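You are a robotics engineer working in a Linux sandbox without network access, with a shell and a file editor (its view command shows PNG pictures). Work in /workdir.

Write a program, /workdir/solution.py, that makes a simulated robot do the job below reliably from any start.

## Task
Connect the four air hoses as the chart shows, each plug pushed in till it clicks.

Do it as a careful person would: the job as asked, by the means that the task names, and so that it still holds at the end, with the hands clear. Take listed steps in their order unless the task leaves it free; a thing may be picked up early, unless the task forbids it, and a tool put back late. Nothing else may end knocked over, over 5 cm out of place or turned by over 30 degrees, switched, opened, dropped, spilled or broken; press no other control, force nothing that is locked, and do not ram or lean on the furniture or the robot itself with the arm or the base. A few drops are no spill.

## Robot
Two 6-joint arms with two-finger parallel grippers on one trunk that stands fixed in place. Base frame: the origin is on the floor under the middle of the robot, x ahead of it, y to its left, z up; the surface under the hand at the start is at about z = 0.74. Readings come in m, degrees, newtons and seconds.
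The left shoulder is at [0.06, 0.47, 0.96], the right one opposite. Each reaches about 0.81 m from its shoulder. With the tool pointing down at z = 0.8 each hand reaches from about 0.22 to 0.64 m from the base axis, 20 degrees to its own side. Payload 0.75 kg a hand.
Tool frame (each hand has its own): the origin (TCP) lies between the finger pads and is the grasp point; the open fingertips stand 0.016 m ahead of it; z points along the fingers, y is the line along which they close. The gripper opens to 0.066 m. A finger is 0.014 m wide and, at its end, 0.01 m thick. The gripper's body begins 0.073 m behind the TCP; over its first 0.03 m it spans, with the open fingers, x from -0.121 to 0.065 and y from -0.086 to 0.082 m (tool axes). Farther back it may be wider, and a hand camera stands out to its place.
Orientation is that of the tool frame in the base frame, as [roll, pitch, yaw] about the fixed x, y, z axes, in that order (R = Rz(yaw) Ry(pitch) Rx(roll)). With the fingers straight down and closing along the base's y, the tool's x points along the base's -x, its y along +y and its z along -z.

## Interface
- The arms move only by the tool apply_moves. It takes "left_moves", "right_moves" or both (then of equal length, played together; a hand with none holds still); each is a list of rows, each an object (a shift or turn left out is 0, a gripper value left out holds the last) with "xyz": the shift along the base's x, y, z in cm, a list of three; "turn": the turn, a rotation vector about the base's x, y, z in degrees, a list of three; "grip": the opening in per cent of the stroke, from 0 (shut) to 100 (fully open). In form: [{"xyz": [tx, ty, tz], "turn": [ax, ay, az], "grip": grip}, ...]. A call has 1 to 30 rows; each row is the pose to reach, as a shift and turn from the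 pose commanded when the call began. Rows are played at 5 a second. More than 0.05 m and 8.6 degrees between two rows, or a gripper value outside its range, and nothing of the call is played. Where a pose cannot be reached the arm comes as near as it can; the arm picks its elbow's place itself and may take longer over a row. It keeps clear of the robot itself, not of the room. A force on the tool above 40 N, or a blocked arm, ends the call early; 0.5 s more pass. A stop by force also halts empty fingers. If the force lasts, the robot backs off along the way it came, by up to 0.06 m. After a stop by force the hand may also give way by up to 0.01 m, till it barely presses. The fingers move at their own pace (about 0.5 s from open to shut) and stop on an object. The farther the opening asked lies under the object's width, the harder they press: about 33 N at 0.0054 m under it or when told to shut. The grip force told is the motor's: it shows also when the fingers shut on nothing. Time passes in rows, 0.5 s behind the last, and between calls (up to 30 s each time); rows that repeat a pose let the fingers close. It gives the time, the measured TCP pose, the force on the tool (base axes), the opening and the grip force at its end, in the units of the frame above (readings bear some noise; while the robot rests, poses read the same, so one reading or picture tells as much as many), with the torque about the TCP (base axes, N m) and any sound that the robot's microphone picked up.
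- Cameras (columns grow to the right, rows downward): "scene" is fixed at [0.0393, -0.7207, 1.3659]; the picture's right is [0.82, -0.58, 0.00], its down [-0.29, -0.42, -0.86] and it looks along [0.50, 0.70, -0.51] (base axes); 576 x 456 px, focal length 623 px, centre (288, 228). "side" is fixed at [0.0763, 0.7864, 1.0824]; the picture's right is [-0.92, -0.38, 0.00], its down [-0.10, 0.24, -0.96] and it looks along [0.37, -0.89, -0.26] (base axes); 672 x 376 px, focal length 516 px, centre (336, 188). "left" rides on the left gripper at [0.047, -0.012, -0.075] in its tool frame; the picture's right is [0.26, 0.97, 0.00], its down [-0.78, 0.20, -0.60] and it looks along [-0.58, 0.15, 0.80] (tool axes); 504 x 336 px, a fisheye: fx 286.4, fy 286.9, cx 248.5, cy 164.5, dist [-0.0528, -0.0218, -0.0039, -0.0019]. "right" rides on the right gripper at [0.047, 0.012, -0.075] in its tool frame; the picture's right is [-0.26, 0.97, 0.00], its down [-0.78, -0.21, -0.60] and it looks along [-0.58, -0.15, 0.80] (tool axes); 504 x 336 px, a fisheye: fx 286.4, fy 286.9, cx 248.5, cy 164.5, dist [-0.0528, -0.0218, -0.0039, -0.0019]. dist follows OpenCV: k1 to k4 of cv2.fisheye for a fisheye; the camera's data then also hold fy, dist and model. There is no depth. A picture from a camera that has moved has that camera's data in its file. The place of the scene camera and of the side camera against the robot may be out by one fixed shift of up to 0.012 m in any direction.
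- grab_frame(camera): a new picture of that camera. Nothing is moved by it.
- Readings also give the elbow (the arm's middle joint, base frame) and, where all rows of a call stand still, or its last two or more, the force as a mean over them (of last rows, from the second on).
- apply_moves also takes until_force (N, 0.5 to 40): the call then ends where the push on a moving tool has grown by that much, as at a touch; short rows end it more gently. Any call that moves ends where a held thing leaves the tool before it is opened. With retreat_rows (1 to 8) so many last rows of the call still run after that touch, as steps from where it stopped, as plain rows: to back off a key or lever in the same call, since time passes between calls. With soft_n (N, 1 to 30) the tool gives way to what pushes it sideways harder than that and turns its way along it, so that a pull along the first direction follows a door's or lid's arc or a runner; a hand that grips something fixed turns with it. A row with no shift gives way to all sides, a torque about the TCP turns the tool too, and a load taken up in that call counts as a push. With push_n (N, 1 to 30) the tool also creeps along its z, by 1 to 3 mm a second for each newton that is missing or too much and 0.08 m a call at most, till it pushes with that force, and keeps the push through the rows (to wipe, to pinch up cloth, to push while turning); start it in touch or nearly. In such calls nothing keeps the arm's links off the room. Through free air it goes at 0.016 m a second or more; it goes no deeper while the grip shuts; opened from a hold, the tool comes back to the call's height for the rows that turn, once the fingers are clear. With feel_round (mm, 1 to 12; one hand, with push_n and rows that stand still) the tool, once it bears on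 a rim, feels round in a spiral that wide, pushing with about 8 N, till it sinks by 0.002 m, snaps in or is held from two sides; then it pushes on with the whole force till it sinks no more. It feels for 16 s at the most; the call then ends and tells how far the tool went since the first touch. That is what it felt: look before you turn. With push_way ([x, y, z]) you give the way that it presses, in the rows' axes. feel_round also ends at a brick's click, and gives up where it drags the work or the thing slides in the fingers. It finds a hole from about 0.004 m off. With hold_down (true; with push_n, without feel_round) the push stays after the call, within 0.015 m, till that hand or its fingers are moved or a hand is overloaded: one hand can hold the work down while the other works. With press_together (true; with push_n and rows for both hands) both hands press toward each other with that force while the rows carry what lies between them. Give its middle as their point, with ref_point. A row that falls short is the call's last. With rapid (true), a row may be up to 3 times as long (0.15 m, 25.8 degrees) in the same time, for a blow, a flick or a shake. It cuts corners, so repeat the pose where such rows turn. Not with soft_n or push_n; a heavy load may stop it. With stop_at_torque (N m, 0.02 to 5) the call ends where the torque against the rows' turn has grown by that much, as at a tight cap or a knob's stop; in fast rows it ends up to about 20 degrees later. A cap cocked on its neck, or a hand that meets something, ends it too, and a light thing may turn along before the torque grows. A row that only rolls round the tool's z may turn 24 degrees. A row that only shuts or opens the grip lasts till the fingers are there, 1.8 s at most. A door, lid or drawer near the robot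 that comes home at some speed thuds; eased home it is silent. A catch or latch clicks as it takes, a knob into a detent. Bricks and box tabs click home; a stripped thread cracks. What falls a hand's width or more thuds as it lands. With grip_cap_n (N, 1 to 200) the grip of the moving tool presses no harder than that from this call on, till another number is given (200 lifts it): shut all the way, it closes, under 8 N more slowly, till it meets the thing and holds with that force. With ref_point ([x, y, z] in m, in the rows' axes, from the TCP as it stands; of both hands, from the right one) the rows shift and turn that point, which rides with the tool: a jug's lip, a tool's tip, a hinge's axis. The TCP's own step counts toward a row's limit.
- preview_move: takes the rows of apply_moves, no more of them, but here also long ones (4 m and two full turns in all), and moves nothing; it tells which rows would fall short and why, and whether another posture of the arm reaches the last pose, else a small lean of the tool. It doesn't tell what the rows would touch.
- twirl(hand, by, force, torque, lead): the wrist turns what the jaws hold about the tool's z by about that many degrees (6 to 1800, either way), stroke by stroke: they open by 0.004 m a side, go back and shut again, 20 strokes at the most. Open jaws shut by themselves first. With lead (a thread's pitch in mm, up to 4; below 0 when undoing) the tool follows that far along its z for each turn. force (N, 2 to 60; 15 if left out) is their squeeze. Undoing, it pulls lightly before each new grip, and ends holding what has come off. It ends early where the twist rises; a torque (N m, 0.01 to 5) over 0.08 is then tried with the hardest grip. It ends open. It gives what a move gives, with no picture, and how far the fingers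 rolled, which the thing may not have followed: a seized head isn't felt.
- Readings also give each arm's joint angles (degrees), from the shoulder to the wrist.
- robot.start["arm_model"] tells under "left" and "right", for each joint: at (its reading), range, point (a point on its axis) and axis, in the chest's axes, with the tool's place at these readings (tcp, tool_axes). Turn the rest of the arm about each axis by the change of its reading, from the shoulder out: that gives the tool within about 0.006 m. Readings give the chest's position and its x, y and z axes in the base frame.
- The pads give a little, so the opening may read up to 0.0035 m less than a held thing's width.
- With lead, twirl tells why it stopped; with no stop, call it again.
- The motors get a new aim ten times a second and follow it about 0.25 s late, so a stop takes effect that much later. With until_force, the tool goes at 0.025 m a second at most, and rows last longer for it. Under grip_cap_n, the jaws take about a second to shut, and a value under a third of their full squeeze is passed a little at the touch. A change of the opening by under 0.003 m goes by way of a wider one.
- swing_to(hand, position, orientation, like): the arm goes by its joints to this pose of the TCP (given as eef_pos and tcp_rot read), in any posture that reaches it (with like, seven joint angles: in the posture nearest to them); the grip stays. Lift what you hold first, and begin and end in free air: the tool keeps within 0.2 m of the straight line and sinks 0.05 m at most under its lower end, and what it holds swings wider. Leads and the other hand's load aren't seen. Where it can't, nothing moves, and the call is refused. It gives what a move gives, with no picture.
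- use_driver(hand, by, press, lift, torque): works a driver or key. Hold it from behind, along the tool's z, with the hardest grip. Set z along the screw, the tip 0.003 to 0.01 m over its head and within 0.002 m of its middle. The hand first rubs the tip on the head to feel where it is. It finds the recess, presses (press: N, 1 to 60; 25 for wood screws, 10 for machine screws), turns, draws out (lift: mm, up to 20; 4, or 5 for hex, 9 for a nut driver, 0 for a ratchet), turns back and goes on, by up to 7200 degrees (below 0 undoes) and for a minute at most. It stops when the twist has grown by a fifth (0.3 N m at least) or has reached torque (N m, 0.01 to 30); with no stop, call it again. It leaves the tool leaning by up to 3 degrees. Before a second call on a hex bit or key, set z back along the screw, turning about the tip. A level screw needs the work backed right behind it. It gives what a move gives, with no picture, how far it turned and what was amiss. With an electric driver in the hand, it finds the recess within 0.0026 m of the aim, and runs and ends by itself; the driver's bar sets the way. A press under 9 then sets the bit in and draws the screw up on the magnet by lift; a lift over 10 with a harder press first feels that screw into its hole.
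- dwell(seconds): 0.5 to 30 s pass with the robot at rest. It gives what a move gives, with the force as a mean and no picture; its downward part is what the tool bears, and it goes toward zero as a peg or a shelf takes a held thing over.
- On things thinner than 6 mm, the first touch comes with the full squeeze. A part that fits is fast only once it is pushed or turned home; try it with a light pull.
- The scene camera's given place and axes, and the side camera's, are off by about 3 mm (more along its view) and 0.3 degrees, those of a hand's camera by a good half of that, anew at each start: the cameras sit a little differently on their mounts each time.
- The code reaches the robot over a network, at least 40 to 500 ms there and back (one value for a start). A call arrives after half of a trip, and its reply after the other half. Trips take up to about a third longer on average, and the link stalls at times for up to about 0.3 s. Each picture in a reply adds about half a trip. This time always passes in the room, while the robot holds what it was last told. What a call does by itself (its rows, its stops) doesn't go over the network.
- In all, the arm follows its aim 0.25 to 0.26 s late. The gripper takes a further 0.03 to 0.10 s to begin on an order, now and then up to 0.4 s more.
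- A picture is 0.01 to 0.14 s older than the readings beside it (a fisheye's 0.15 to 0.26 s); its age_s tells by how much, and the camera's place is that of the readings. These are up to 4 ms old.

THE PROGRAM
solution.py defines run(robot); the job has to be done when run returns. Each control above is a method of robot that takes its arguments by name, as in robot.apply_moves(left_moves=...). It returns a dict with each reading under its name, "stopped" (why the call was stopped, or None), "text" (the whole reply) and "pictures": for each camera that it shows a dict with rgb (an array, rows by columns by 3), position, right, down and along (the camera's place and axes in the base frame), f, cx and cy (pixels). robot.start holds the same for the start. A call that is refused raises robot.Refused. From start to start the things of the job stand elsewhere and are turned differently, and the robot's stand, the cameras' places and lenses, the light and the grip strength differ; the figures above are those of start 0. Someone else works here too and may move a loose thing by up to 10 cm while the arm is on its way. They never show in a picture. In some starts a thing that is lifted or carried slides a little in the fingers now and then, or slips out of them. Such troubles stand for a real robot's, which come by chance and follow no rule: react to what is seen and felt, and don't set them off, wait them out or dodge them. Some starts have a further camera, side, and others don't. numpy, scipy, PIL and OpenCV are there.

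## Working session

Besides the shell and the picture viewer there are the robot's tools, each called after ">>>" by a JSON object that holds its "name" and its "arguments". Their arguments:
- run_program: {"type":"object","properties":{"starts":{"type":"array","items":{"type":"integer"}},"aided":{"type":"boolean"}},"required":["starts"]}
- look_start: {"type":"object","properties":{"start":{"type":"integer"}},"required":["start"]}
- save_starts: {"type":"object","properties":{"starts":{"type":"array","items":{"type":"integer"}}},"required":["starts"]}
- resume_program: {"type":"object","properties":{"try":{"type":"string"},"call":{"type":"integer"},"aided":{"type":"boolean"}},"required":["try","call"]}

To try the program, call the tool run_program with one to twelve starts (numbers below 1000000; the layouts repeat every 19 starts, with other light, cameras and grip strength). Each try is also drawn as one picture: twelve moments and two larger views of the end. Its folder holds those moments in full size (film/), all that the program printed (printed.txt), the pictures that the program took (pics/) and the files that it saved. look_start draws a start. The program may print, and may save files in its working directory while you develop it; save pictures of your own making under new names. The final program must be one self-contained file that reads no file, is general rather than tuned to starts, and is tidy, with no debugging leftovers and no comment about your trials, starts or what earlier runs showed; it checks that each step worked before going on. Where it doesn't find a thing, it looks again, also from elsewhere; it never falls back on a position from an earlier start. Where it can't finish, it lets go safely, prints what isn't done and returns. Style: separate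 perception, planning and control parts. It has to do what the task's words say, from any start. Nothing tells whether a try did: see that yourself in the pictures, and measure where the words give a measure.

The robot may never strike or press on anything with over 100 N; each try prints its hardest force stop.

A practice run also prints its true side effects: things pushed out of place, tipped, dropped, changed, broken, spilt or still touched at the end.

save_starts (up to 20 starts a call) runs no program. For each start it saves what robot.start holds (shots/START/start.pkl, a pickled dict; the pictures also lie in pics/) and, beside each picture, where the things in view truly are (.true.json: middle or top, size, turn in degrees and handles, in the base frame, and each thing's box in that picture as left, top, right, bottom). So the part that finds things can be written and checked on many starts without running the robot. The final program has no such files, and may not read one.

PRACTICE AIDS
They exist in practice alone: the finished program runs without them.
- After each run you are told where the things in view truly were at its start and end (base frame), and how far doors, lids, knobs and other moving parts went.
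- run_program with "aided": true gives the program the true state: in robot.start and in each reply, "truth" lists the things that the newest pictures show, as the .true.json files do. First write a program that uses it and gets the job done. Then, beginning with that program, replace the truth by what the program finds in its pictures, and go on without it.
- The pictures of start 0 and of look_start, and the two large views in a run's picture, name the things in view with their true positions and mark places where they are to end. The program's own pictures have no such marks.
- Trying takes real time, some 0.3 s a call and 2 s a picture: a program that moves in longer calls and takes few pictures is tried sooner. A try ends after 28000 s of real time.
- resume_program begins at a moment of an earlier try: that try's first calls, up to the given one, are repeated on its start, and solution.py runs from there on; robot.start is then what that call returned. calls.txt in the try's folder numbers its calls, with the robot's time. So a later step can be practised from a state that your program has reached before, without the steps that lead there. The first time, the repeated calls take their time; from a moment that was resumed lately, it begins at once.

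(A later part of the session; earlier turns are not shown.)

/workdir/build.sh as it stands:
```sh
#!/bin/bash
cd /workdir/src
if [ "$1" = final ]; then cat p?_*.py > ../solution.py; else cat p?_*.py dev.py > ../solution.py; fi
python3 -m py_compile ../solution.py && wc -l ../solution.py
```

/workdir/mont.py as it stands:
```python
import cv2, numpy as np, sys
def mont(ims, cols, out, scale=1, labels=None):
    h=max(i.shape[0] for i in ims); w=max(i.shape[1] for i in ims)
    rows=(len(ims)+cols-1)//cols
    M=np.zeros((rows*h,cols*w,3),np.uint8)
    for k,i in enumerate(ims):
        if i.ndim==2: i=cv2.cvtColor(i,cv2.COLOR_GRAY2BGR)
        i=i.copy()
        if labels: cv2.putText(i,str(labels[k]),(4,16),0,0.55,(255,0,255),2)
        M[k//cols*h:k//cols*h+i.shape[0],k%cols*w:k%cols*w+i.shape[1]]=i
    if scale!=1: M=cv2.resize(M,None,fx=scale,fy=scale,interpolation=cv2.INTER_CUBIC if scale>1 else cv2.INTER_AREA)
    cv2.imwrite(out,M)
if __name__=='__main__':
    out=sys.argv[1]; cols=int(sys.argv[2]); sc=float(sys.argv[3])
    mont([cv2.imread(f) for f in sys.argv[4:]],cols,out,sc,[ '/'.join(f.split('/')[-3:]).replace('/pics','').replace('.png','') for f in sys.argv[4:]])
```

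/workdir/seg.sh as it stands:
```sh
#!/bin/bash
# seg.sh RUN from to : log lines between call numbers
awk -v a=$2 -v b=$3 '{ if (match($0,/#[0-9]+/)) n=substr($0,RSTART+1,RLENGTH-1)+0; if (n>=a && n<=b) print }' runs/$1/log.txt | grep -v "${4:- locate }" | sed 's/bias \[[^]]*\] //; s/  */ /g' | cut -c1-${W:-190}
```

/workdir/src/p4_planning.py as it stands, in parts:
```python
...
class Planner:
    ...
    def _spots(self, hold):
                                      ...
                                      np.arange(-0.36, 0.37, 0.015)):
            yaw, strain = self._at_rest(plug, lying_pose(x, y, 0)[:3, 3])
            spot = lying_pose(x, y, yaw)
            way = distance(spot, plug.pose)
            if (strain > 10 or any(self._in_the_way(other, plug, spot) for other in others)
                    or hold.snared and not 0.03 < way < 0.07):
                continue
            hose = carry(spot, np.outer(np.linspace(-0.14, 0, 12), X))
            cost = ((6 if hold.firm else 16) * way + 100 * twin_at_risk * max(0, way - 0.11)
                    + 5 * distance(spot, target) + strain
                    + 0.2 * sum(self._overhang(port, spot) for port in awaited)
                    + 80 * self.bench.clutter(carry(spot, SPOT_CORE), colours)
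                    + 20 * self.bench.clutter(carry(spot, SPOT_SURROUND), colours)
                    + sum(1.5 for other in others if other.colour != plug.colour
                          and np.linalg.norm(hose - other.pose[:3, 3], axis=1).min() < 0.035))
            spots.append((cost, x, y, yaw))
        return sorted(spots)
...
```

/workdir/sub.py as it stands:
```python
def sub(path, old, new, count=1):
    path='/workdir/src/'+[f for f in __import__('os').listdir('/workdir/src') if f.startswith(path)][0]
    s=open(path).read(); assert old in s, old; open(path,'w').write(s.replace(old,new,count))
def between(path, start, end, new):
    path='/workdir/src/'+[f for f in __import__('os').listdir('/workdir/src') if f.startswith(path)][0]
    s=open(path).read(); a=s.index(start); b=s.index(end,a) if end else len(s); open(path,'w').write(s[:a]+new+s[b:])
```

```bash
cd /workdir && python - <<'EOF'
from sub import *
sub('p4','100 * twin_at_risk','300 * twin_at_risk')
EOF
for a in "018_start55 268 276" "018_start58 252 260" "018_start41 219 227" "018_start60 241 261"; do set -- $a; echo == $1; W=170 ./seg.sh $1 $2 $3 | grep -v plugs; done; python t_view.py 018_start55:273,278 018_start58:257,262 018_start41:224,229 018_start60:246,251,260
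```

```text
== 018_start55
 #268 l t=501 [382.04 141.15 811.4 ] miss [1.18 1.02 0.02] F [-1.2 1.4 3.1] w 0.0306
 #270 l t=507 [354.97 87.04 823.85] miss [0.34 0.4 0.48] F [ 0.8 -0.5 4.4] w 0.0367
 REGARD left barrel's ends 0.037 (28, 0, 90) cost 9.0 direct 0 (0.3933 0.0962 0.7481) yaw -75.0 pitch -1.2 grip (0.3933 0.0962 0.7481) yaw -75.0 pitch -1.2
 #272 l t=510 [374.71 91.26 783.26] miss [-0.67 -0.12 0.34] F [-5.2 9.6 3.9] w 0.0367
 REGARD left barrel's ends 0.037 (28, 0, 90) cost 9.0 direct 0 (0.3930 0.0963 0.7480) yaw -75.3 pitch -0.8 grip (0.3930 0.0963 0.7480) yaw -75.3 pitch -0.8
 #274 l t=512 [383.41 94. 765.09] miss [-0.8 0.03 -0.15] F [-5.1 8.7 4.6] w 0.0367
 #275 grip 0 0.0 F [-5.8 10. 3.1] (0.3842 0.0929 0.7651) yaw -165.1 pitch -28.0
!! Setback: the fingers closed to 0.0 mm, not on the red barrel's ends alone.
 #276 grip 0.011 0.0111 F [-4.8 6.9 2.7] (0.3849 0.0933 0.7645) yaw -165.2 pitch -28.1
== 018_start58
 #252 l t=477 [340.4 199.53 950.72] miss [ 0.41 -0.5 0.72] F [ 1.6 -0.9 -6.9] w 0.0658
STEP #253 ('green', 3, '(0.4235 -0.0956 0.7480) yaw 66.4 pitch 0.1', "left barrel's ends 0.037 (28, 0, -90) cost 10.0 direct 0")
 known g3 0.424 -0.096 0.748 66 l2.2; r5 0.386 0.218 0.748 -74 l2.0 stale []
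 #254 l t=482 [384.58 -82.8 821.08] miss [-2.6 -3.03 -1.58] F [-5.8 13.1 2.6] w 0.0369
 REGARD left barrel's ends 0.037 (35, 0, -90) cost 6.3 direct 0 (0.4245 -0.0939 0.7490) yaw 68.4 pitch -0.6 grip (0.4245 -0.0939 0.7490) yaw 68.4 pitch -0.6
 #256 l t=484 [403.93 -85.09 781.48] miss [0.5 0.58 0.12] F [ 0.2 -1.9 4.9] w 0.0369
 REGARD left barrel's ends 0.037 (35, 0, -90) cost 6.3 direct 0 (0.4234 -0.0934 0.7497) yaw 66.6 pitch -1.4 grip (0.4234 -0.0934 0.7497) yaw 66.6 pitch -1.4
 #258 l t=487 [412.06 -89.28 766.07] miss [-1.01 -0.24 0.31] F [-7.6 17. 5.8] w 0.0369
 #259 grip 0 0.0 F [-6.1 12.8 4.2] (0.4121 -0.0900 0.7666) yaw 156.3 pitch -35.1
!! Setback: the fingers closed to 0.0 mm, not on the green barrel's ends alone.
 #260 grip 0.011 0.0109 F [ 1.9 -5.4 2.3] (0.4138 -0.0900 0.7663) yaw 156.8 pitch -35.1
== 018_start41
 #219 l t=406 [363.67 88.95 816.23] miss [-0.49 0.03 -0.2 ] F [-6.6 6.9 3.6] w 0.031
 #221 l t=412 [340.5 30.86 821.99] miss [-1.18 -0.76 0.27] F [ 1. -2.3 4.3] w 0.037
 REGARD left barrel's ends 0.037 (28, 0, 90) cost 9.0 direct 0 (0.3752 0.0506 0.7488) yaw -61.5 pitch 0.3 grip (0.3752 0.0506 0.7488) yaw -61.5 pitch 0.3
 #223 l t=415 [359.67 42.18 783.69] miss [0.81 0.56 0.09] F [ 1.1 -2.1 4.2] w 0.037
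 REGARD left barrel's ends 0.037 (28, 0, 90) cost 9.0 direct 0 (0.3747 0.0504 0.7492) yaw -62.3 pitch 0.8 grip (0.3747 0.0504 0.7492) yaw -62.3 pitch 0.8
 #225 l t=418 [365.43 44.46 769.86] miss [-1.12 -1.53 3.52] F [-3.9 3.1 8. ] w 0.0367
 #226 grip 0 0.0044 F [0.4 4.3 4.8] (0.3704 0.0456 0.7683) yaw -152.6 pitch -28.4
!! Setback: the fingers closed to 4.4 mm, not on the red barrel's ends alone.
 #227 grip 0.0154 0.016 F [0.5 1.1 4.1] (0.3686 0.0460 0.7667) yaw -152.4 pitch -28.3
== 018_start60
STEP #241 ('red', 5, '(0.3754 0.0572 0.7480) yaw -60.1 pitch 0.6', "left barrel's ends 0.037 (28, 0, 90) cost 6.0 direct 0")
 known r5 0.375 0.057 0.748 -60 l1.9 stale []
 #242 r t=430 [ 342.87 -358.91 960.85] miss [2.91 1.04 0.85] F [10.4 3.9 0. ] w 0.0656
 #243 l t=434 [339.97 37.81 821.41] miss [-1.02 0.31 -1.2 ] F [-5.2 11.7 2.7] w 0.0365
 REGARD left barrel's ends 0.037 (28, 0, 90) cost 9.0 direct 0 (0.3760 0.0563 0.7484) yaw -58.7 pitch -1.4 grip (0.3760 0.0563 0.7484) yaw -58.7 pitch -1.4
 #245 l t=436 [360.82 45.99 783.5 ] miss [ 0.72 -0.79 0.17] F [-5.9 11.5 3.4] w 0.0365
 REGARD left barrel's ends 0.037 (28, 0, 90) cost 9.0 direct 0 (0.3756 0.0561 0.7489) yaw -60.2 pitch -0.0 grip (0.3756 0.0561 0.7489) yaw -60.2 pitch -0.0
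 #247 l t=439 [367.99 51.75 767.34] miss [0.36 0.08 1.17] F [ 1.7 -1.4 4.5] w 0.0365
 #248 grip 0 0.0028 F [ 1.4 -1.6 2.6] (0.3691 0.0526 0.7670) yaw -150.0 pitch -27.8
!! Setback: the fingers closed to 2.8 mm, not on the red barrel's ends alone.
 #249 grip 0.0138 0.0139 F [-1.1 2.5 3.7] (0.3689 0.0530 0.7662) yaw -150.0 pitch -27.9
 #250 l t=443 [350.32 44.16 806.56] miss [-0.33 1.5 0.57] F [ 1.1 -2.3 -6.8] w 0.0139
 #251 l t=445 [319.24 59.93 942.27] miss [-0.76 -0.14 2.26] F [ 5.2 -11.1 -1.8] w 0.0659
STEP #252 ('red', 5, '(0.3949 0.0531 0.7480) yaw -54.2 pitch 0.1', "right barrel's ends 0.037 (28, 0, 90) cost 14.1 direct 0")
 known r5 0.395 0.053 0.748 -54 l2.5 stale []
 #253 l t=450 [339.43 358.64 960.34] miss [-0.54 -1.28 0.34] F [ 9.8 -3.6 -0.2] w 0.0659
 #254 r t=453 [361.16 30.55 823.8 ] miss [-1.62 0.72 1.24] F [ -6. -10.8 3. ] w 0.0364
 #256 r t=459 [384.72 56.27 809.83] miss [ 0.14 -0.28 0.44] F [-0.9 -0.3 3. ] w 0.0195
 #258 r t=464 [361.96 30.63 822.28] miss [-0.55 -0.06 -1.01] F [-0.1 -1.7 3.6] w 0.0363
 #260 r t=469 [380.59 57.35 809.99] miss [-0.23 -0.66 0.6 ] F [-0.2 0.2 3.2] w 0.0195
!! Setback: the red plug doesn't stay where it is seen.
 #261 r t=473 [319.62 -60.07 941.21] miss [-0.39 -0.01 1.21] F [ 6.5 13.7 -0.2] w 0.0661
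```

View /workdir/v/a.png

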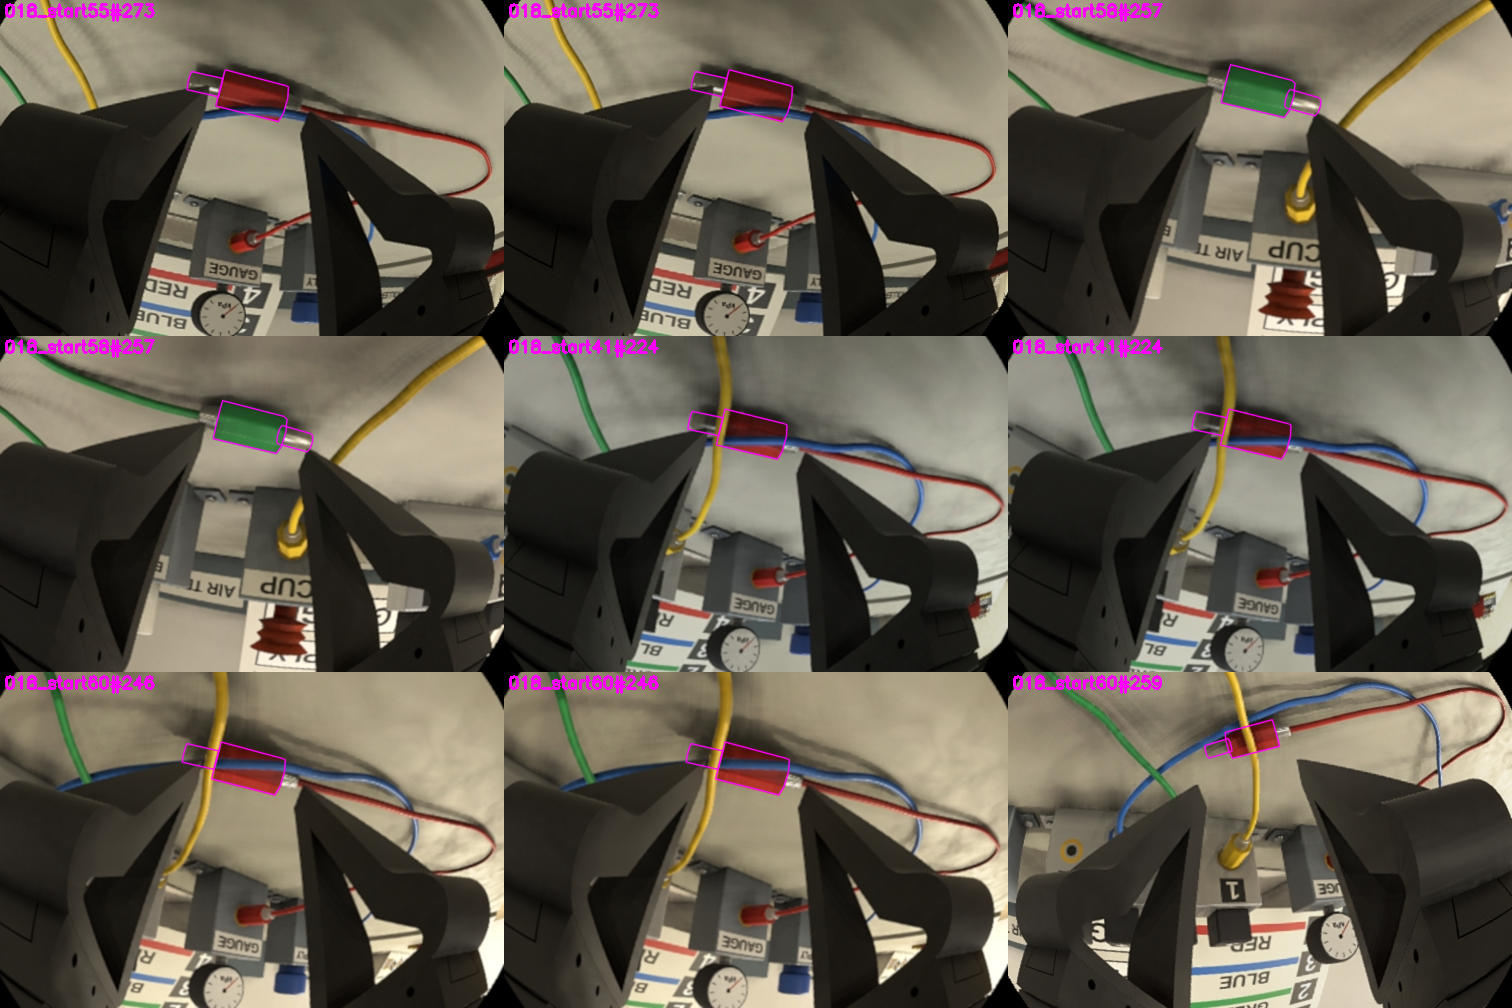

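```bash
cd /workdir && ./build.sh && python t_plan.py 1 2 | grep -c .
```

```text
2456 ../solution.py
23
```

>>> {"name": "run_program", "arguments": {"starts": [78,97,77,61,62,63,64,65,66,67,70,71]}}

```text
start 78: the program ran to its end; ended at 513 s after 253 calls; force stops 0; side effects: none; picture: runs/019_start78/film.png
truly, at the start (base frame, m): blue air hose middle [0.379, 0.098, 0.743]; blue hose plug middle [0.376, -0.009, 0.748], turned -19.0 degrees; blue hose plug middle [0.428, -0.029, 0.748], turned -16.0 degrees; yellow air hose middle [0.328, -0.338, 0.743]; yellow hose plug middle [0.282, -0.213, 0.748], turned 11.0 degrees; yellow hose plug middle [0.338, -0.205, 0.748], turned 11.0 degrees; red air hose middle [0.373, 0.259, 0.743]; red hose plug middle [0.399, 0.129, 0.748], turned 22.0 degrees; red hose plug middle [0.451, 0.151, 0.748], turned 26.0 degrees; green air hose middle [0.36, -0.178, 0.743]; green hose plug middle [0.275, -0.07, 0.748], turned 11.0 degrees; green hose plug middle [0.33, -0.063, 0.748], turned 9.0 degrees
truly, at the end (base frame, m): blue air hose middle [0.396, 0.072, 0.759]; blue hose plug middle [0.494, -0.072, 0.78], turned 95.0 degrees; blue hose plug middle [0.494, 0.235, 0.78], turned 91.0 degrees; yellow air hose middle [0.378, -0.103, 0.759]; yellow hose plug middle [0.494, 0.016, 0.78], turned 142.0 degrees; yellow hose plug middle [0.494, -0.222, 0.78], turned -80.0 degrees; red air hose middle [0.378, 0.004, 0.757]; red hose plug middle [0.494, -0.116, 0.78], turned 75.0 degrees; red hose plug middle [0.494, 0.122, 0.78], turned 103.0 degrees; green air hose middle [0.395, -0.187, 0.761]; green hose plug middle [0.494, -0.028, 0.78], turned 160.0 degrees; green hose plug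 middle [0.494, -0.335, 0.78], turned 155.0 degrees
chart#38 r1L ok b0L ok g7R ok r5L lay r5R ok b4L ok g3R ok y6R ok y2R ok inspect t=512

start 97: the program ran to its end; ended at 882 s after 454 calls; force stops 1, the hardest at 40 N; side effects: none; picture: runs/019_start97/film.png
truly, at the start (base frame, m): blue air hose middle [0.379, 0.098, 0.743]; blue hose plug middle [0.376, -0.009, 0.748], turned -19.0 degrees; blue hose plug middle [0.428, -0.029, 0.748], turned -16.0 degrees; yellow air hose middle [0.328, -0.338, 0.743]; yellow hose plug middle [0.282, -0.213, 0.748], turned 11.0 degrees; yellow hose plug middle [0.338, -0.205, 0.748], turned 11.0 degrees; red air hose middle [0.373, 0.259, 0.743]; red hose plug middle [0.399, 0.129, 0.748], turned 22.0 degrees; red hose plug middle [0.451, 0.151, 0.748], turned 26.0 degrees; green air hose middle [0.36, -0.178, 0.743]; green hose plug middle [0.275, -0.07, 0.748], turned 11.0 degrees; green hose plug middle [0.33, -0.063, 0.748], turned 9.0 degrees; hose chart middle [0.741, -0.167, 0.898], turned -81.0 degrees
truly, at the end (base frame, m): blue air hose middle [0.439, 0.062, 0.778]; blue hose plug middle [0.493, -0.072, 0.779], turned 93.0 degrees; blue hose plug middle [0.494, 0.235, 0.78], turned 95.0 degrees; yellow air hose middle [0.379, -0.092, 0.763]; yellow hose plug middle [0.494, 0.016, 0.78], turned -26.0 degrees; yellow hose plug middle [0.494, -0.222, 0.78], turned 76.0 degrees; red air hose middle [0.377, 0.001, 0.759]; red hose plug middle [0.494, -0.116, 0.78], turned -115.0 degrees; red hose plug middle [0.494, 0.122, 0.78], turned 127.0 degrees; green air hose middle [0.397, -0.187, 0.759]; green hose plug middle [0.494, -0.028, 0.78], turned -164.0 degrees;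 green hose plug middle [0.494, -0.335, 0.78], turned 71.0 degrees
chart#58 r1L ok b0L #93 !blue plug can't be put in as it is held. lay g7R ok y6R lay y6R ok y2R ok r5L lay r5R miss ok b0L miss ok b4L #287 !blue plug doesn't stay where it is seen. b4L ok g3R-hose lay g3R lay #344 !right arm: row 14 (right hand): the force on the tool passed its limi back g3R ok inspect press2 ok press4 #391 !fingers closed to 18.0 mm, not on the blue barrel alone. press5 ok press6 ok press7 ok press0 ok press1 ok t=882

start 77: the program ran to its end; ended at 624 s after 296 calls; force stops 0; side effects: none; picture: runs/019_start77/film.png
truly, at the start (base frame, m): blue air hose middle [0.261, 0.292, 0.743]; blue hose plug middle [0.286, 0.161, 0.748], turned 26.0 degrees; blue hose plug middle [0.338, 0.183, 0.748], turned 26.0 degrees; yellow air hose middle [0.375, -0.081, 0.743]; yellow hose plug middle [0.366, 0.05, 0.748], turned -1.0 degrees; yellow hose plug middle [0.422, 0.046, 0.748], turned -1.0 degrees; red air hose middle [0.426, 0.365, 0.743]; red hose plug middle [0.4, 0.234, 0.748], turned 4.0 degrees; red hose plug middle [0.456, 0.235, 0.748], turned 4.0 degrees; green air hose middle [0.44, -0.215, 0.743]; green hose plug middle [0.417, -0.084, 0.748], turned 0.0 degrees; green hose plug middle [0.473, -0.086, 0.748], turned 0.0 degrees
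truly, at the end (base frame, m): blue air hose middle [0.392, 0.222, 0.762]; blue hose plug middle [0.494, 0.078, 0.78], turned -171.0 degrees; blue hose plug middle [0.494, 0.385, 0.78], turned 158.0 degrees; yellow air hose middle [0.379, 0.05, 0.755]; yellow hose plug middle [0.494, 0.166, 0.78], turned 31.0 degrees; yellow hose plug middle [0.494, -0.072, 0.78], turned -87.0 degrees; red air hose middle [0.384, 0.171, 0.759]; red hose plug middle [0.494, 0.034, 0.78], turned -91.0 degrees; red hose plug middle [0.494, 0.272, 0.78], turned 158.0 degrees; green air hose middle [0.392, -0.032, 0.761]; green hose plug middle [0.494, 0.122, 0.78], turned 66.0 degrees; green hose plug middle [0.494, -0.185, 0.78], turned 104.0 degrees
chart#39 g7R ok r1L-ends lay r1L ok b0L ok y2L ok y6L ok b4L-ends ok g3R lay g3L ok r5L-hose lay r5L ok inspect press1 ok t=624

start 61: the program ran to its end; ended at 533 s after 275 calls; force stops 0; side effects: none; picture: runs/019_start61/film.png
truly, at the start (base frame, m): blue air hose middle [0.28, 0.17, 0.743]; blue hose plug middle [0.268, 0.037, 0.748], turned 10.0 degrees; blue hose plug middle [0.324, 0.044, 0.748], turned 10.0 degrees; yellow air hose middle [0.253, -0.287, 0.743]; yellow hose plug middle [0.276, -0.156, 0.748], turned -20.0 degrees; yellow hose plug middle [0.328, -0.177, 0.748], turned -19.0 degrees; red air hose middle [0.359, 0.1, 0.743]; red hose plug middle [0.34, -0.036, 0.748], turned 20.0 degrees; red hose plug middle [0.394, -0.02, 0.748], turned 20.0 degrees; green air hose middle [0.435, -0.395, 0.743]; green hose plug middle [0.374, -0.277, 0.748], turned 18.0 degrees; green hose plug middle [0.428, -0.262, 0.748], turned 18.0 degrees
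truly, at the end (base frame, m): blue air hose middle [0.39, 0.031, 0.762]; blue hose plug middle [0.494, -0.122, 0.78], turned -92.0 degrees; blue hose plug middle [0.493, 0.185, 0.78], turned 83.0 degrees; yellow air hose middle [0.382, -0.142, 0.755]; yellow hose plug middle [0.494, -0.034, 0.78], turned 45.0 degrees; yellow hose plug middle [0.494, -0.272, 0.78], turned -49.0 degrees; red air hose middle [0.38, -0.036, 0.759]; red hose plug middle [0.494, -0.166, 0.78], turned 160.0 degrees; red hose plug middle [0.494, 0.072, 0.78], turned -138.0 degrees; green air hose middle [0.438, -0.236, 0.769]; green hose plug middle [0.494, -0.078, 0.78], turned -5.0 degrees; green hose plug middle [0.494, -0.385, 0.78], turned 164.0 degrees
chart#40 g7R #51 !green plug can't be put in as it is held. lay r1L ok y6R ok y2R ok g7R ok g3R ok r5R ok b0L ok b4L lay b4R ok inspect t=533

start 62: the program ran to its end; ended at 591 s after 324 calls; force stops 0; side effects: none; picture: runs/019_start62/film.png
truly, at the start (base frame, m): blue air hose middle [0.259, 0.203, 0.743]; blue hose plug middle [0.32, 0.084, 0.748], turned 43.0 degrees; blue hose plug middle [0.363, 0.12, 0.748], turned 43.0 degrees; yellow air hose middle [0.258, -0.265, 0.743]; yellow hose plug middle [0.292, -0.136, 0.748], turned -24.0 degrees; yellow hose plug middle [0.342, -0.162, 0.748], turned -24.0 degrees; red air hose middle [0.472, 0.3, 0.743]; red hose plug middle [0.427, 0.185, 0.748], turned -22.0 degrees; red hose plug middle [0.478, 0.163, 0.748], turned -21.0 degrees; green air hose middle [0.387, -0.215, 0.743]; green hose plug middle [0.394, -0.082, 0.748], turned -12.0 degrees; green hose plug middle [0.448, -0.097, 0.748], turned -12.0 degrees; hose chart middle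 [0.752, 0.101, 0.898], turned -80.0 degrees
truly, at the end (base frame, m): blue air hose middle [0.392, 0.181, 0.759]; blue hose plug middle [0.494, 0.028, 0.78], turned 171.0 degrees; blue hose plug middle [0.494, 0.335, 0.78], turned 167.0 degrees; yellow air hose middle [0.378, -0.003, 0.757]; yellow hose plug middle [0.494, 0.116, 0.779], turned 18.0 degrees; yellow hose plug middle [0.494, -0.122, 0.78], turned -7.0 degrees; red air hose middle [0.407, 0.106, 0.762]; red hose plug middle [0.494, -0.016, 0.779], turned -88.0 degrees; red hose plug middle [0.493, 0.222, 0.78], turned -140.0 degrees; green air hose middle [0.393, -0.081, 0.757]; green hose plug middle [0.494, 0.072, 0.78], turned 86.0 degrees; green hose plug middle [0.494, -0.235, 0.78], turned -50.0 degrees
chart#35 r1L-ends lay r1L ok g7R ok b0L ok r5L SNARED #130 !red plug can't be put in as it is held. lay g3R ok y6R ok y2R lay y2L ok b4L ok r5L #267 !red plug doesn't stay where it is seen. r5L #278 !red plug can't be put in as it is held. lay r5R miss ok inspect t=591

start 63: the program ran to its end; ended at 454 s after 257 calls; force stops 0; side effects: none; picture: runs/019_start63/film.png
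truly, at the start (base frame, m): blue air hose middle [0.301, 0.195, 0.743]; blue hose plug middle [0.351, 0.071, 0.748], turned 37.0 degrees; blue hose plug middle [0.398, 0.103, 0.748], turned 37.0 degrees; yellow air hose middle [0.355, -0.236, 0.743]; yellow hose plug middle [0.264, -0.139, 0.748], turned 34.0 degrees; yellow hose plug middle [0.313, -0.11, 0.748], turned 38.0 degrees; red air hose middle [0.391, 0.341, 0.743]; red hose plug middle [0.401, 0.208, 0.748], turned 19.0 degrees; red hose plug middle [0.455, 0.223, 0.748], turned 19.0 degrees; green air hose middle [0.362, -0.162, 0.748]; green hose plug middle [0.318, -0.037, 0.748], turned 0.0 degrees; green hose plug middle [0.374, -0.033, 0.748], turned 9.0 degrees
truly, at the end (base frame, m): blue air hose middle [0.392, 0.181, 0.758]; blue hose plug middle [0.494, 0.028, 0.78], turned 166.0 degrees; blue hose plug middle [0.494, 0.335, 0.78], turned 170.0 degrees; yellow air hose middle [0.377, -0.004, 0.759]; yellow hose plug middle [0.494, 0.116, 0.78], turned 18.0 degrees; yellow hose plug middle [0.493, -0.122, 0.78], turned -24.0 degrees; red air hose middle [0.378, 0.103, 0.758]; red hose plug middle [0.494, -0.016, 0.78], turned 98.0 degrees; red hose plug middle [0.494, 0.222, 0.78], turned 92.0 degrees; green air hose middle [0.392, -0.083, 0.76]; green hose plug middle [0.494, 0.072, 0.78], turned 89.0 degrees; green hose plug middle [0.494, -0.235, 0.78], turned -66.0 degrees
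chart#37 r1L ok b0L ok g7R ok r5L ok b4L ok g3R NOCLICK ok y6R ok y2R lay y2L ok inspect t=454

start 64: the program ran to its end; ended at 801 s after 402 calls; force stops 0; side effects: none; picture: runs/019_start64/film.png
truly, at the start (base frame, m): blue air hose middle [0.394, 0.172, 0.745]; blue hose plug middle [0.41, 0.039, 0.748], turned 27.0 degrees; blue hose plug middle [0.458, 0.058, 0.748], turned 24.0 degrees; yellow air hose middle [0.335, -0.211, 0.743]; yellow hose plug middle [0.286, -0.087, 0.748], turned 13.0 degrees; yellow hose plug middle [0.341, -0.078, 0.748], turned 12.0 degrees; red air hose middle [0.368, 0.197, 0.744]; red hose plug middle [0.308, 0.077, 0.748], turned -9.0 degrees; red hose plug middle [0.363, 0.065, 0.748], turned -21.0 degrees; green air hose middle [0.417, -0.286, 0.761]; green hose plug middle [0.415, -0.156, 0.748], turned -178.0 degrees; green hose plug middle [0.472, -0.168, 0.748], turned 161.0 degrees
truly, at the end (base frame, m): blue air hose middle [0.392, 0.181, 0.758]; blue hose plug middle [0.494, 0.028, 0.78], turned -168.0 degrees; blue hose plug middle [0.494, 0.335, 0.78], turned -164.0 degrees; yellow air hose middle [0.404, 0.04, 0.76]; yellow hose plug middle [0.494, 0.116, 0.78], turned 86.0 degrees; yellow hose plug middle [0.494, -0.122, 0.78], turned 0.0 degrees; red air hose middle [0.382, 0.095, 0.758]; red hose plug middle [0.494, -0.016, 0.78], turned -115.0 degrees; red hose plug middle [0.494, 0.222, 0.78], turned -163.0 degrees; green air hose middle [0.393, -0.082, 0.759]; green hose plug middle [0.494, 0.072, 0.78], turned 93.0 degrees; green hose plug middle [0.494, -0.235, 0.78], turned 72.0 degrees
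chart#54 g7R-ends lay b0L-ends #83 !blue plug can't be put in as it is held. lay y6R ok g7L-ends lay g7R ok y2R lay y2L ok r1L-ends lay r1L ok b0R-ends lay b0L ok b4L ok g3R g3R lay g3R miss miss ok r5L ok inspect press6 ok t=801

start 65: the program ran to its end; ended at 576 s after 311 calls; force stops 0; side effects: none; picture: runs/019_start65/film.png
truly, at the start (base frame, m): blue air hose middle [0.287, 0.179, 0.743]; blue hose plug middle [0.248, 0.051, 0.748], turned -2.0 degrees; blue hose plug middle [0.304, 0.047, 0.748], turned -2.0 degrees; yellow air hose middle [0.337, -0.241, 0.743]; yellow hose plug middle [0.298, -0.114, 0.748], turned 8.0 degrees; yellow hose plug middle [0.353, -0.109, 0.748], turned 8.0 degrees; red air hose middle [0.358, 0.088, 0.743]; red hose plug middle [0.297, -0.034, 0.748], turned -3.0 degrees; red hose plug middle [0.353, -0.04, 0.748], turned -3.0 degrees; green air hose middle [0.458, -0.279, 0.743]; green hose plug middle [0.391, -0.179, 0.748], turned 42.0 degrees; green hose plug middle [0.435, -0.144, 0.748], turned 43.0 degrees
truly, at the end (base frame, m): blue air hose middle [0.391, 0.081, 0.76]; blue hose plug middle [0.494, -0.072, 0.78], turned 93.0 degrees; blue hose plug middle [0.494, 0.235, 0.78], turned -143.0 degrees; yellow air hose middle [0.379, -0.104, 0.756]; yellow hose plug middle [0.494, 0.016, 0.78], turned 12.0 degrees; yellow hose plug middle [0.494, -0.222, 0.78], turned 4.0 degrees; red air hose middle [0.379, 0.011, 0.757]; red hose plug middle [0.494, -0.116, 0.78], turned 137.0 degrees; red hose plug middle [0.494, 0.122, 0.78], turned -119.0 degrees; green air hose middle [0.392, -0.175, 0.763]; green hose plug middle [0.494, -0.028, 0.78], turned 37.0 degrees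; green hose plug middle [0.493, -0.335, 0.78], turned 50.0 degrees
chart#34 g7R lay g7R ok y6R ok y2R ok r1L-ends #137 !fingers closed to 2.3 mm, not on the red barrel's ends alone. r1L lay r1L ok r5R ok b0L ok b4L ok g3R SNARED #265 !green plug can't be put in as it is held. lay g3R miss ok inspect t=576

start 66: the program ran to its end; ended at 574 s after 292 calls; force stops 1, the hardest at 40 N; side effects: none; picture: runs/019_start66/film.png
truly, at the start (base frame, m): blue air hose middle [0.378, 0.158, 0.746]; blue hose plug middle [0.349, 0.045, 0.748], turned -23.0 degrees; blue hose plug middle [0.4, 0.022, 0.748], turned -22.0 degrees; yellow air hose middle [0.46, -0.179, 0.743]; yellow hose plug middle [0.412, -0.054, 0.748], turned 12.0 degrees; yellow hose plug middle [0.468, -0.046, 0.748], turned 12.0 degrees; red air hose middle [0.39, 0.224, 0.743]; red hose plug middle [0.411, 0.092, 0.748], turned 29.0 degrees; red hose plug middle [0.463, 0.112, 0.748], turned 24.0 degrees; green air hose middle [0.511, -0.258, 0.744]; green hose plug middle [0.464, -0.141, 0.748], turned 22.0 degrees; green hose plug middle [0.517, -0.123, 0.748], turned 23.0 degrees
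truly, at the end (base frame, m): blue air hose middle [0.447, 0.115, 0.764]; blue hose plug middle [0.544, -0.022, 0.78], turned 90.0 degrees; blue hose plug middle [0.544, 0.285, 0.78], turned -143.0 degrees; yellow air hose middle [0.429, -0.056, 0.757]; yellow hose plug middle [0.544, 0.066, 0.78], turned -35.0 degrees; yellow hose plug middle [0.544, -0.172, 0.78], turned -59.0 degrees; red air hose middle [0.433, 0.071, 0.76]; red hose plug middle [0.544, -0.066, 0.78], turned -92.0 degrees; red hose plug middle [0.544, 0.172, 0.78], turned 157.0 degrees; green air hose middle [0.442, -0.13, 0.761]; green hose plug middle [0.544, 0.022, 0.78], turned 87.0 degrees; green hose plug middle [0.544, -0.285, 0.78], turned -16.0 degrees
chart#36 g7R-ends lay g7R ok y6R ok r1L ok b0L ok b4L ok y2R lay y2L ok g3R ok r5R-ends lay r5R ok inspect press3 #282 !right arm: row 4 (right hand): the force on the tool passed its limit ok t=574

start 67: the program ran to its end; ended at 680 s after 371 calls; force stops 0; side effects: none; picture: runs/019_start67/film.png
truly, at the start (base frame, m): blue air hose middle [0.315, 0.075, 0.743]; blue hose plug middle [0.295, -0.056, 0.748], turned 6.0 degrees; blue hose plug middle [0.35, -0.053, 0.748], turned 6.0 degrees; yellow air hose middle [0.298, -0.376, 0.743]; yellow hose plug middle [0.265, -0.247, 0.748], turned 5.0 degrees; yellow hose plug middle [0.321, -0.244, 0.748], turned 5.0 degrees; red air hose middle [0.377, 0.179, 0.743]; red hose plug middle [0.376, 0.045, 0.748], turned 15.0 degrees; red hose plug middle [0.43, 0.057, 0.748], turned 15.0 degrees; green air hose middle [0.445, -0.371, 0.743]; green hose plug middle [0.398, -0.247, 0.748], turned 11.0 degrees; green hose plug middle [0.453, -0.238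, 0.748], turned 11.0 degrees; hose chart middle [0.689, -0.002, 0.898], turned -90.0 degrees
truly, at the end (base frame, m): blue air hose middle [0.393, 0.022, 0.76]; blue hose plug middle [0.494, -0.122, 0.779], turned -178.0 degrees; blue hose plug middle [0.494, 0.185, 0.78], turned 129.0 degrees; yellow air hose middle [0.379, -0.163, 0.758]; yellow hose plug middle [0.494, -0.034, 0.78], turned -69.0 degrees; yellow hose plug middle [0.494, -0.272, 0.78], turned -80.0 degrees; red air hose middle [0.384, -0.029, 0.758]; red hose plug middle [0.494, -0.166, 0.78], turned -161.0 degrees; red hose plug middle [0.494, 0.072, 0.78], turned -132.0 degrees; green air hose middle [0.392, -0.232, 0.762]; green hose plug middle [0.494, -0.078, 0.78], turned 32.0 degrees; green hose plug middle [0.494, -0.385, 0.78], turned -88.0 degrees
chart#35 g7R-ends lay g7R ok r1L ok b0L ok b4R ok r5L lay r5R ok y6R ok y2R ok g3R-ends lay #245 !right arm didn't get where it should. back g3R miss ok inspect press2 ok press4 ok press5 ok press6 ok press7 ok press0 ok press1 ok t=680

start 70: the program ran to its end; ended at 567 s after 283 calls; force stops 0; side effects: none; picture: runs/019_start70/film.png
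truly, at the start (base frame, m): blue air hose middle [0.356, 0.138, 0.743]; blue hose plug middle [0.298, 0.03, 0.748], turned -30.0 degrees; blue hose plug middle [0.346, 0.001, 0.748], turned -29.0 degrees; yellow air hose middle [0.35, -0.199, 0.743]; yellow hose plug middle [0.367, -0.067, 0.748], turned -17.0 degrees; yellow hose plug middle [0.42, -0.085, 0.748], turned -17.0 degrees; red air hose middle [0.42, 0.246, 0.743]; red hose plug middle [0.414, 0.113, 0.748], turned 12.0 degrees; red hose plug middle [0.469, 0.122, 0.748], turned 13.0 degrees; green air hose middle [0.407, -0.371, 0.743]; green hose plug middle [0.395, -0.238, 0.748], turned -4.0 degrees; green hose plug middle [0.451, -0.245, 0.748], turned -4.0 degrees
truly, at the end (base frame, m): blue air hose middle [0.395, 0.069, 0.759]; blue hose plug middle [0.494, -0.072, 0.78], turned 93.0 degrees; blue hose plug middle [0.494, 0.235, 0.78], turned -108.0 degrees; yellow air hose middle [0.378, -0.102, 0.758]; yellow hose plug middle [0.494, 0.016, 0.78], turned -69.0 degrees; yellow hose plug middle [0.494, -0.222, 0.78], turned -56.0 degrees; red air hose middle [0.385, 0.022, 0.755]; red hose plug middle [0.494, -0.116, 0.78], turned -154.0 degrees; red hose plug middle [0.494, 0.122, 0.78], turned -137.0 degrees; green air hose middle [0.392, -0.182, 0.761]; green hose plug middle [0.494, -0.028, 0.78], turned 4.0 degrees; green hose plug middle [0.494, -0.335, 0.78], turned 6.0 degrees
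chart#42 r1L-ends lay r1L ok g7R ok b0L ok y6R ok b4L ok r5L lay r5R ok y2R ok g3R miss ok inspect t=567

start 71: the program ran to its end; ended at 498 s after 280 calls; force stops 0; side effects: none; picture: runs/019_start71/film.png
truly, at the start (base frame, m): blue air hose middle [0.308, 0.065, 0.743]; blue hose plug middle [0.321, -0.068, 0.748], turned 21.0 degrees; blue hose plug middle [0.374, -0.05, 0.748], turned 21.0 degrees; yellow air hose middle [0.34, -0.284, 0.743]; yellow hose plug middle [0.305, -0.156, 0.748], turned 6.0 degrees; yellow hose plug middle [0.361, -0.153, 0.748], turned 6.0 degrees; red air hose middle [0.375, 0.211, 0.743]; red hose plug middle [0.394, 0.079, 0.748], turned 23.0 degrees; red hose plug middle [0.447, 0.098, 0.748], turned 23.0 degrees; green air hose middle [0.458, -0.259, 0.743]; green hose plug middle [0.412, -0.135, 0.748], turned 11.0 degrees; green hose plug middle [0.467, -0.127, 0.748], turned 11.0 degrees; hose chart middle [0.703, -0.042, 0.898], turned -89.0 degrees
truly, at the end (base frame, m): blue air hose middle [0.392, 0.031, 0.76]; blue hose plug middle [0.494, -0.122, 0.78], turned 138.0 degrees; blue hose plug middle [0.494, 0.185, 0.78], turned -160.0 degrees; yellow air hose middle [0.378, -0.153, 0.76]; yellow hose plug middle [0.494, -0.034, 0.78], turned 68.0 degrees; yellow hose plug middle [0.494, -0.272, 0.78], turned 112.0 degrees; red air hose middle [0.378, -0.047, 0.759]; red hose plug middle [0.494, -0.166, 0.78], turned 157.0 degrees; red hose plug middle [0.494, 0.072, 0.78], turned 93.0 degrees; green air hose middle [0.423, -0.239, 0.757]; green hose plug middle [0.494, -0.078, 0.78], turned -90.0 degrees; green hose plug middle [0.494, -0.385, 0.78], turned 147.0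 degrees
chart#37 g7R-ends lay g7R ok r1L ok b0L ok y6R ok g3R ok r5R lay r5R ok b4R-ends lay b4R ok y2R ok inspect t=498
```

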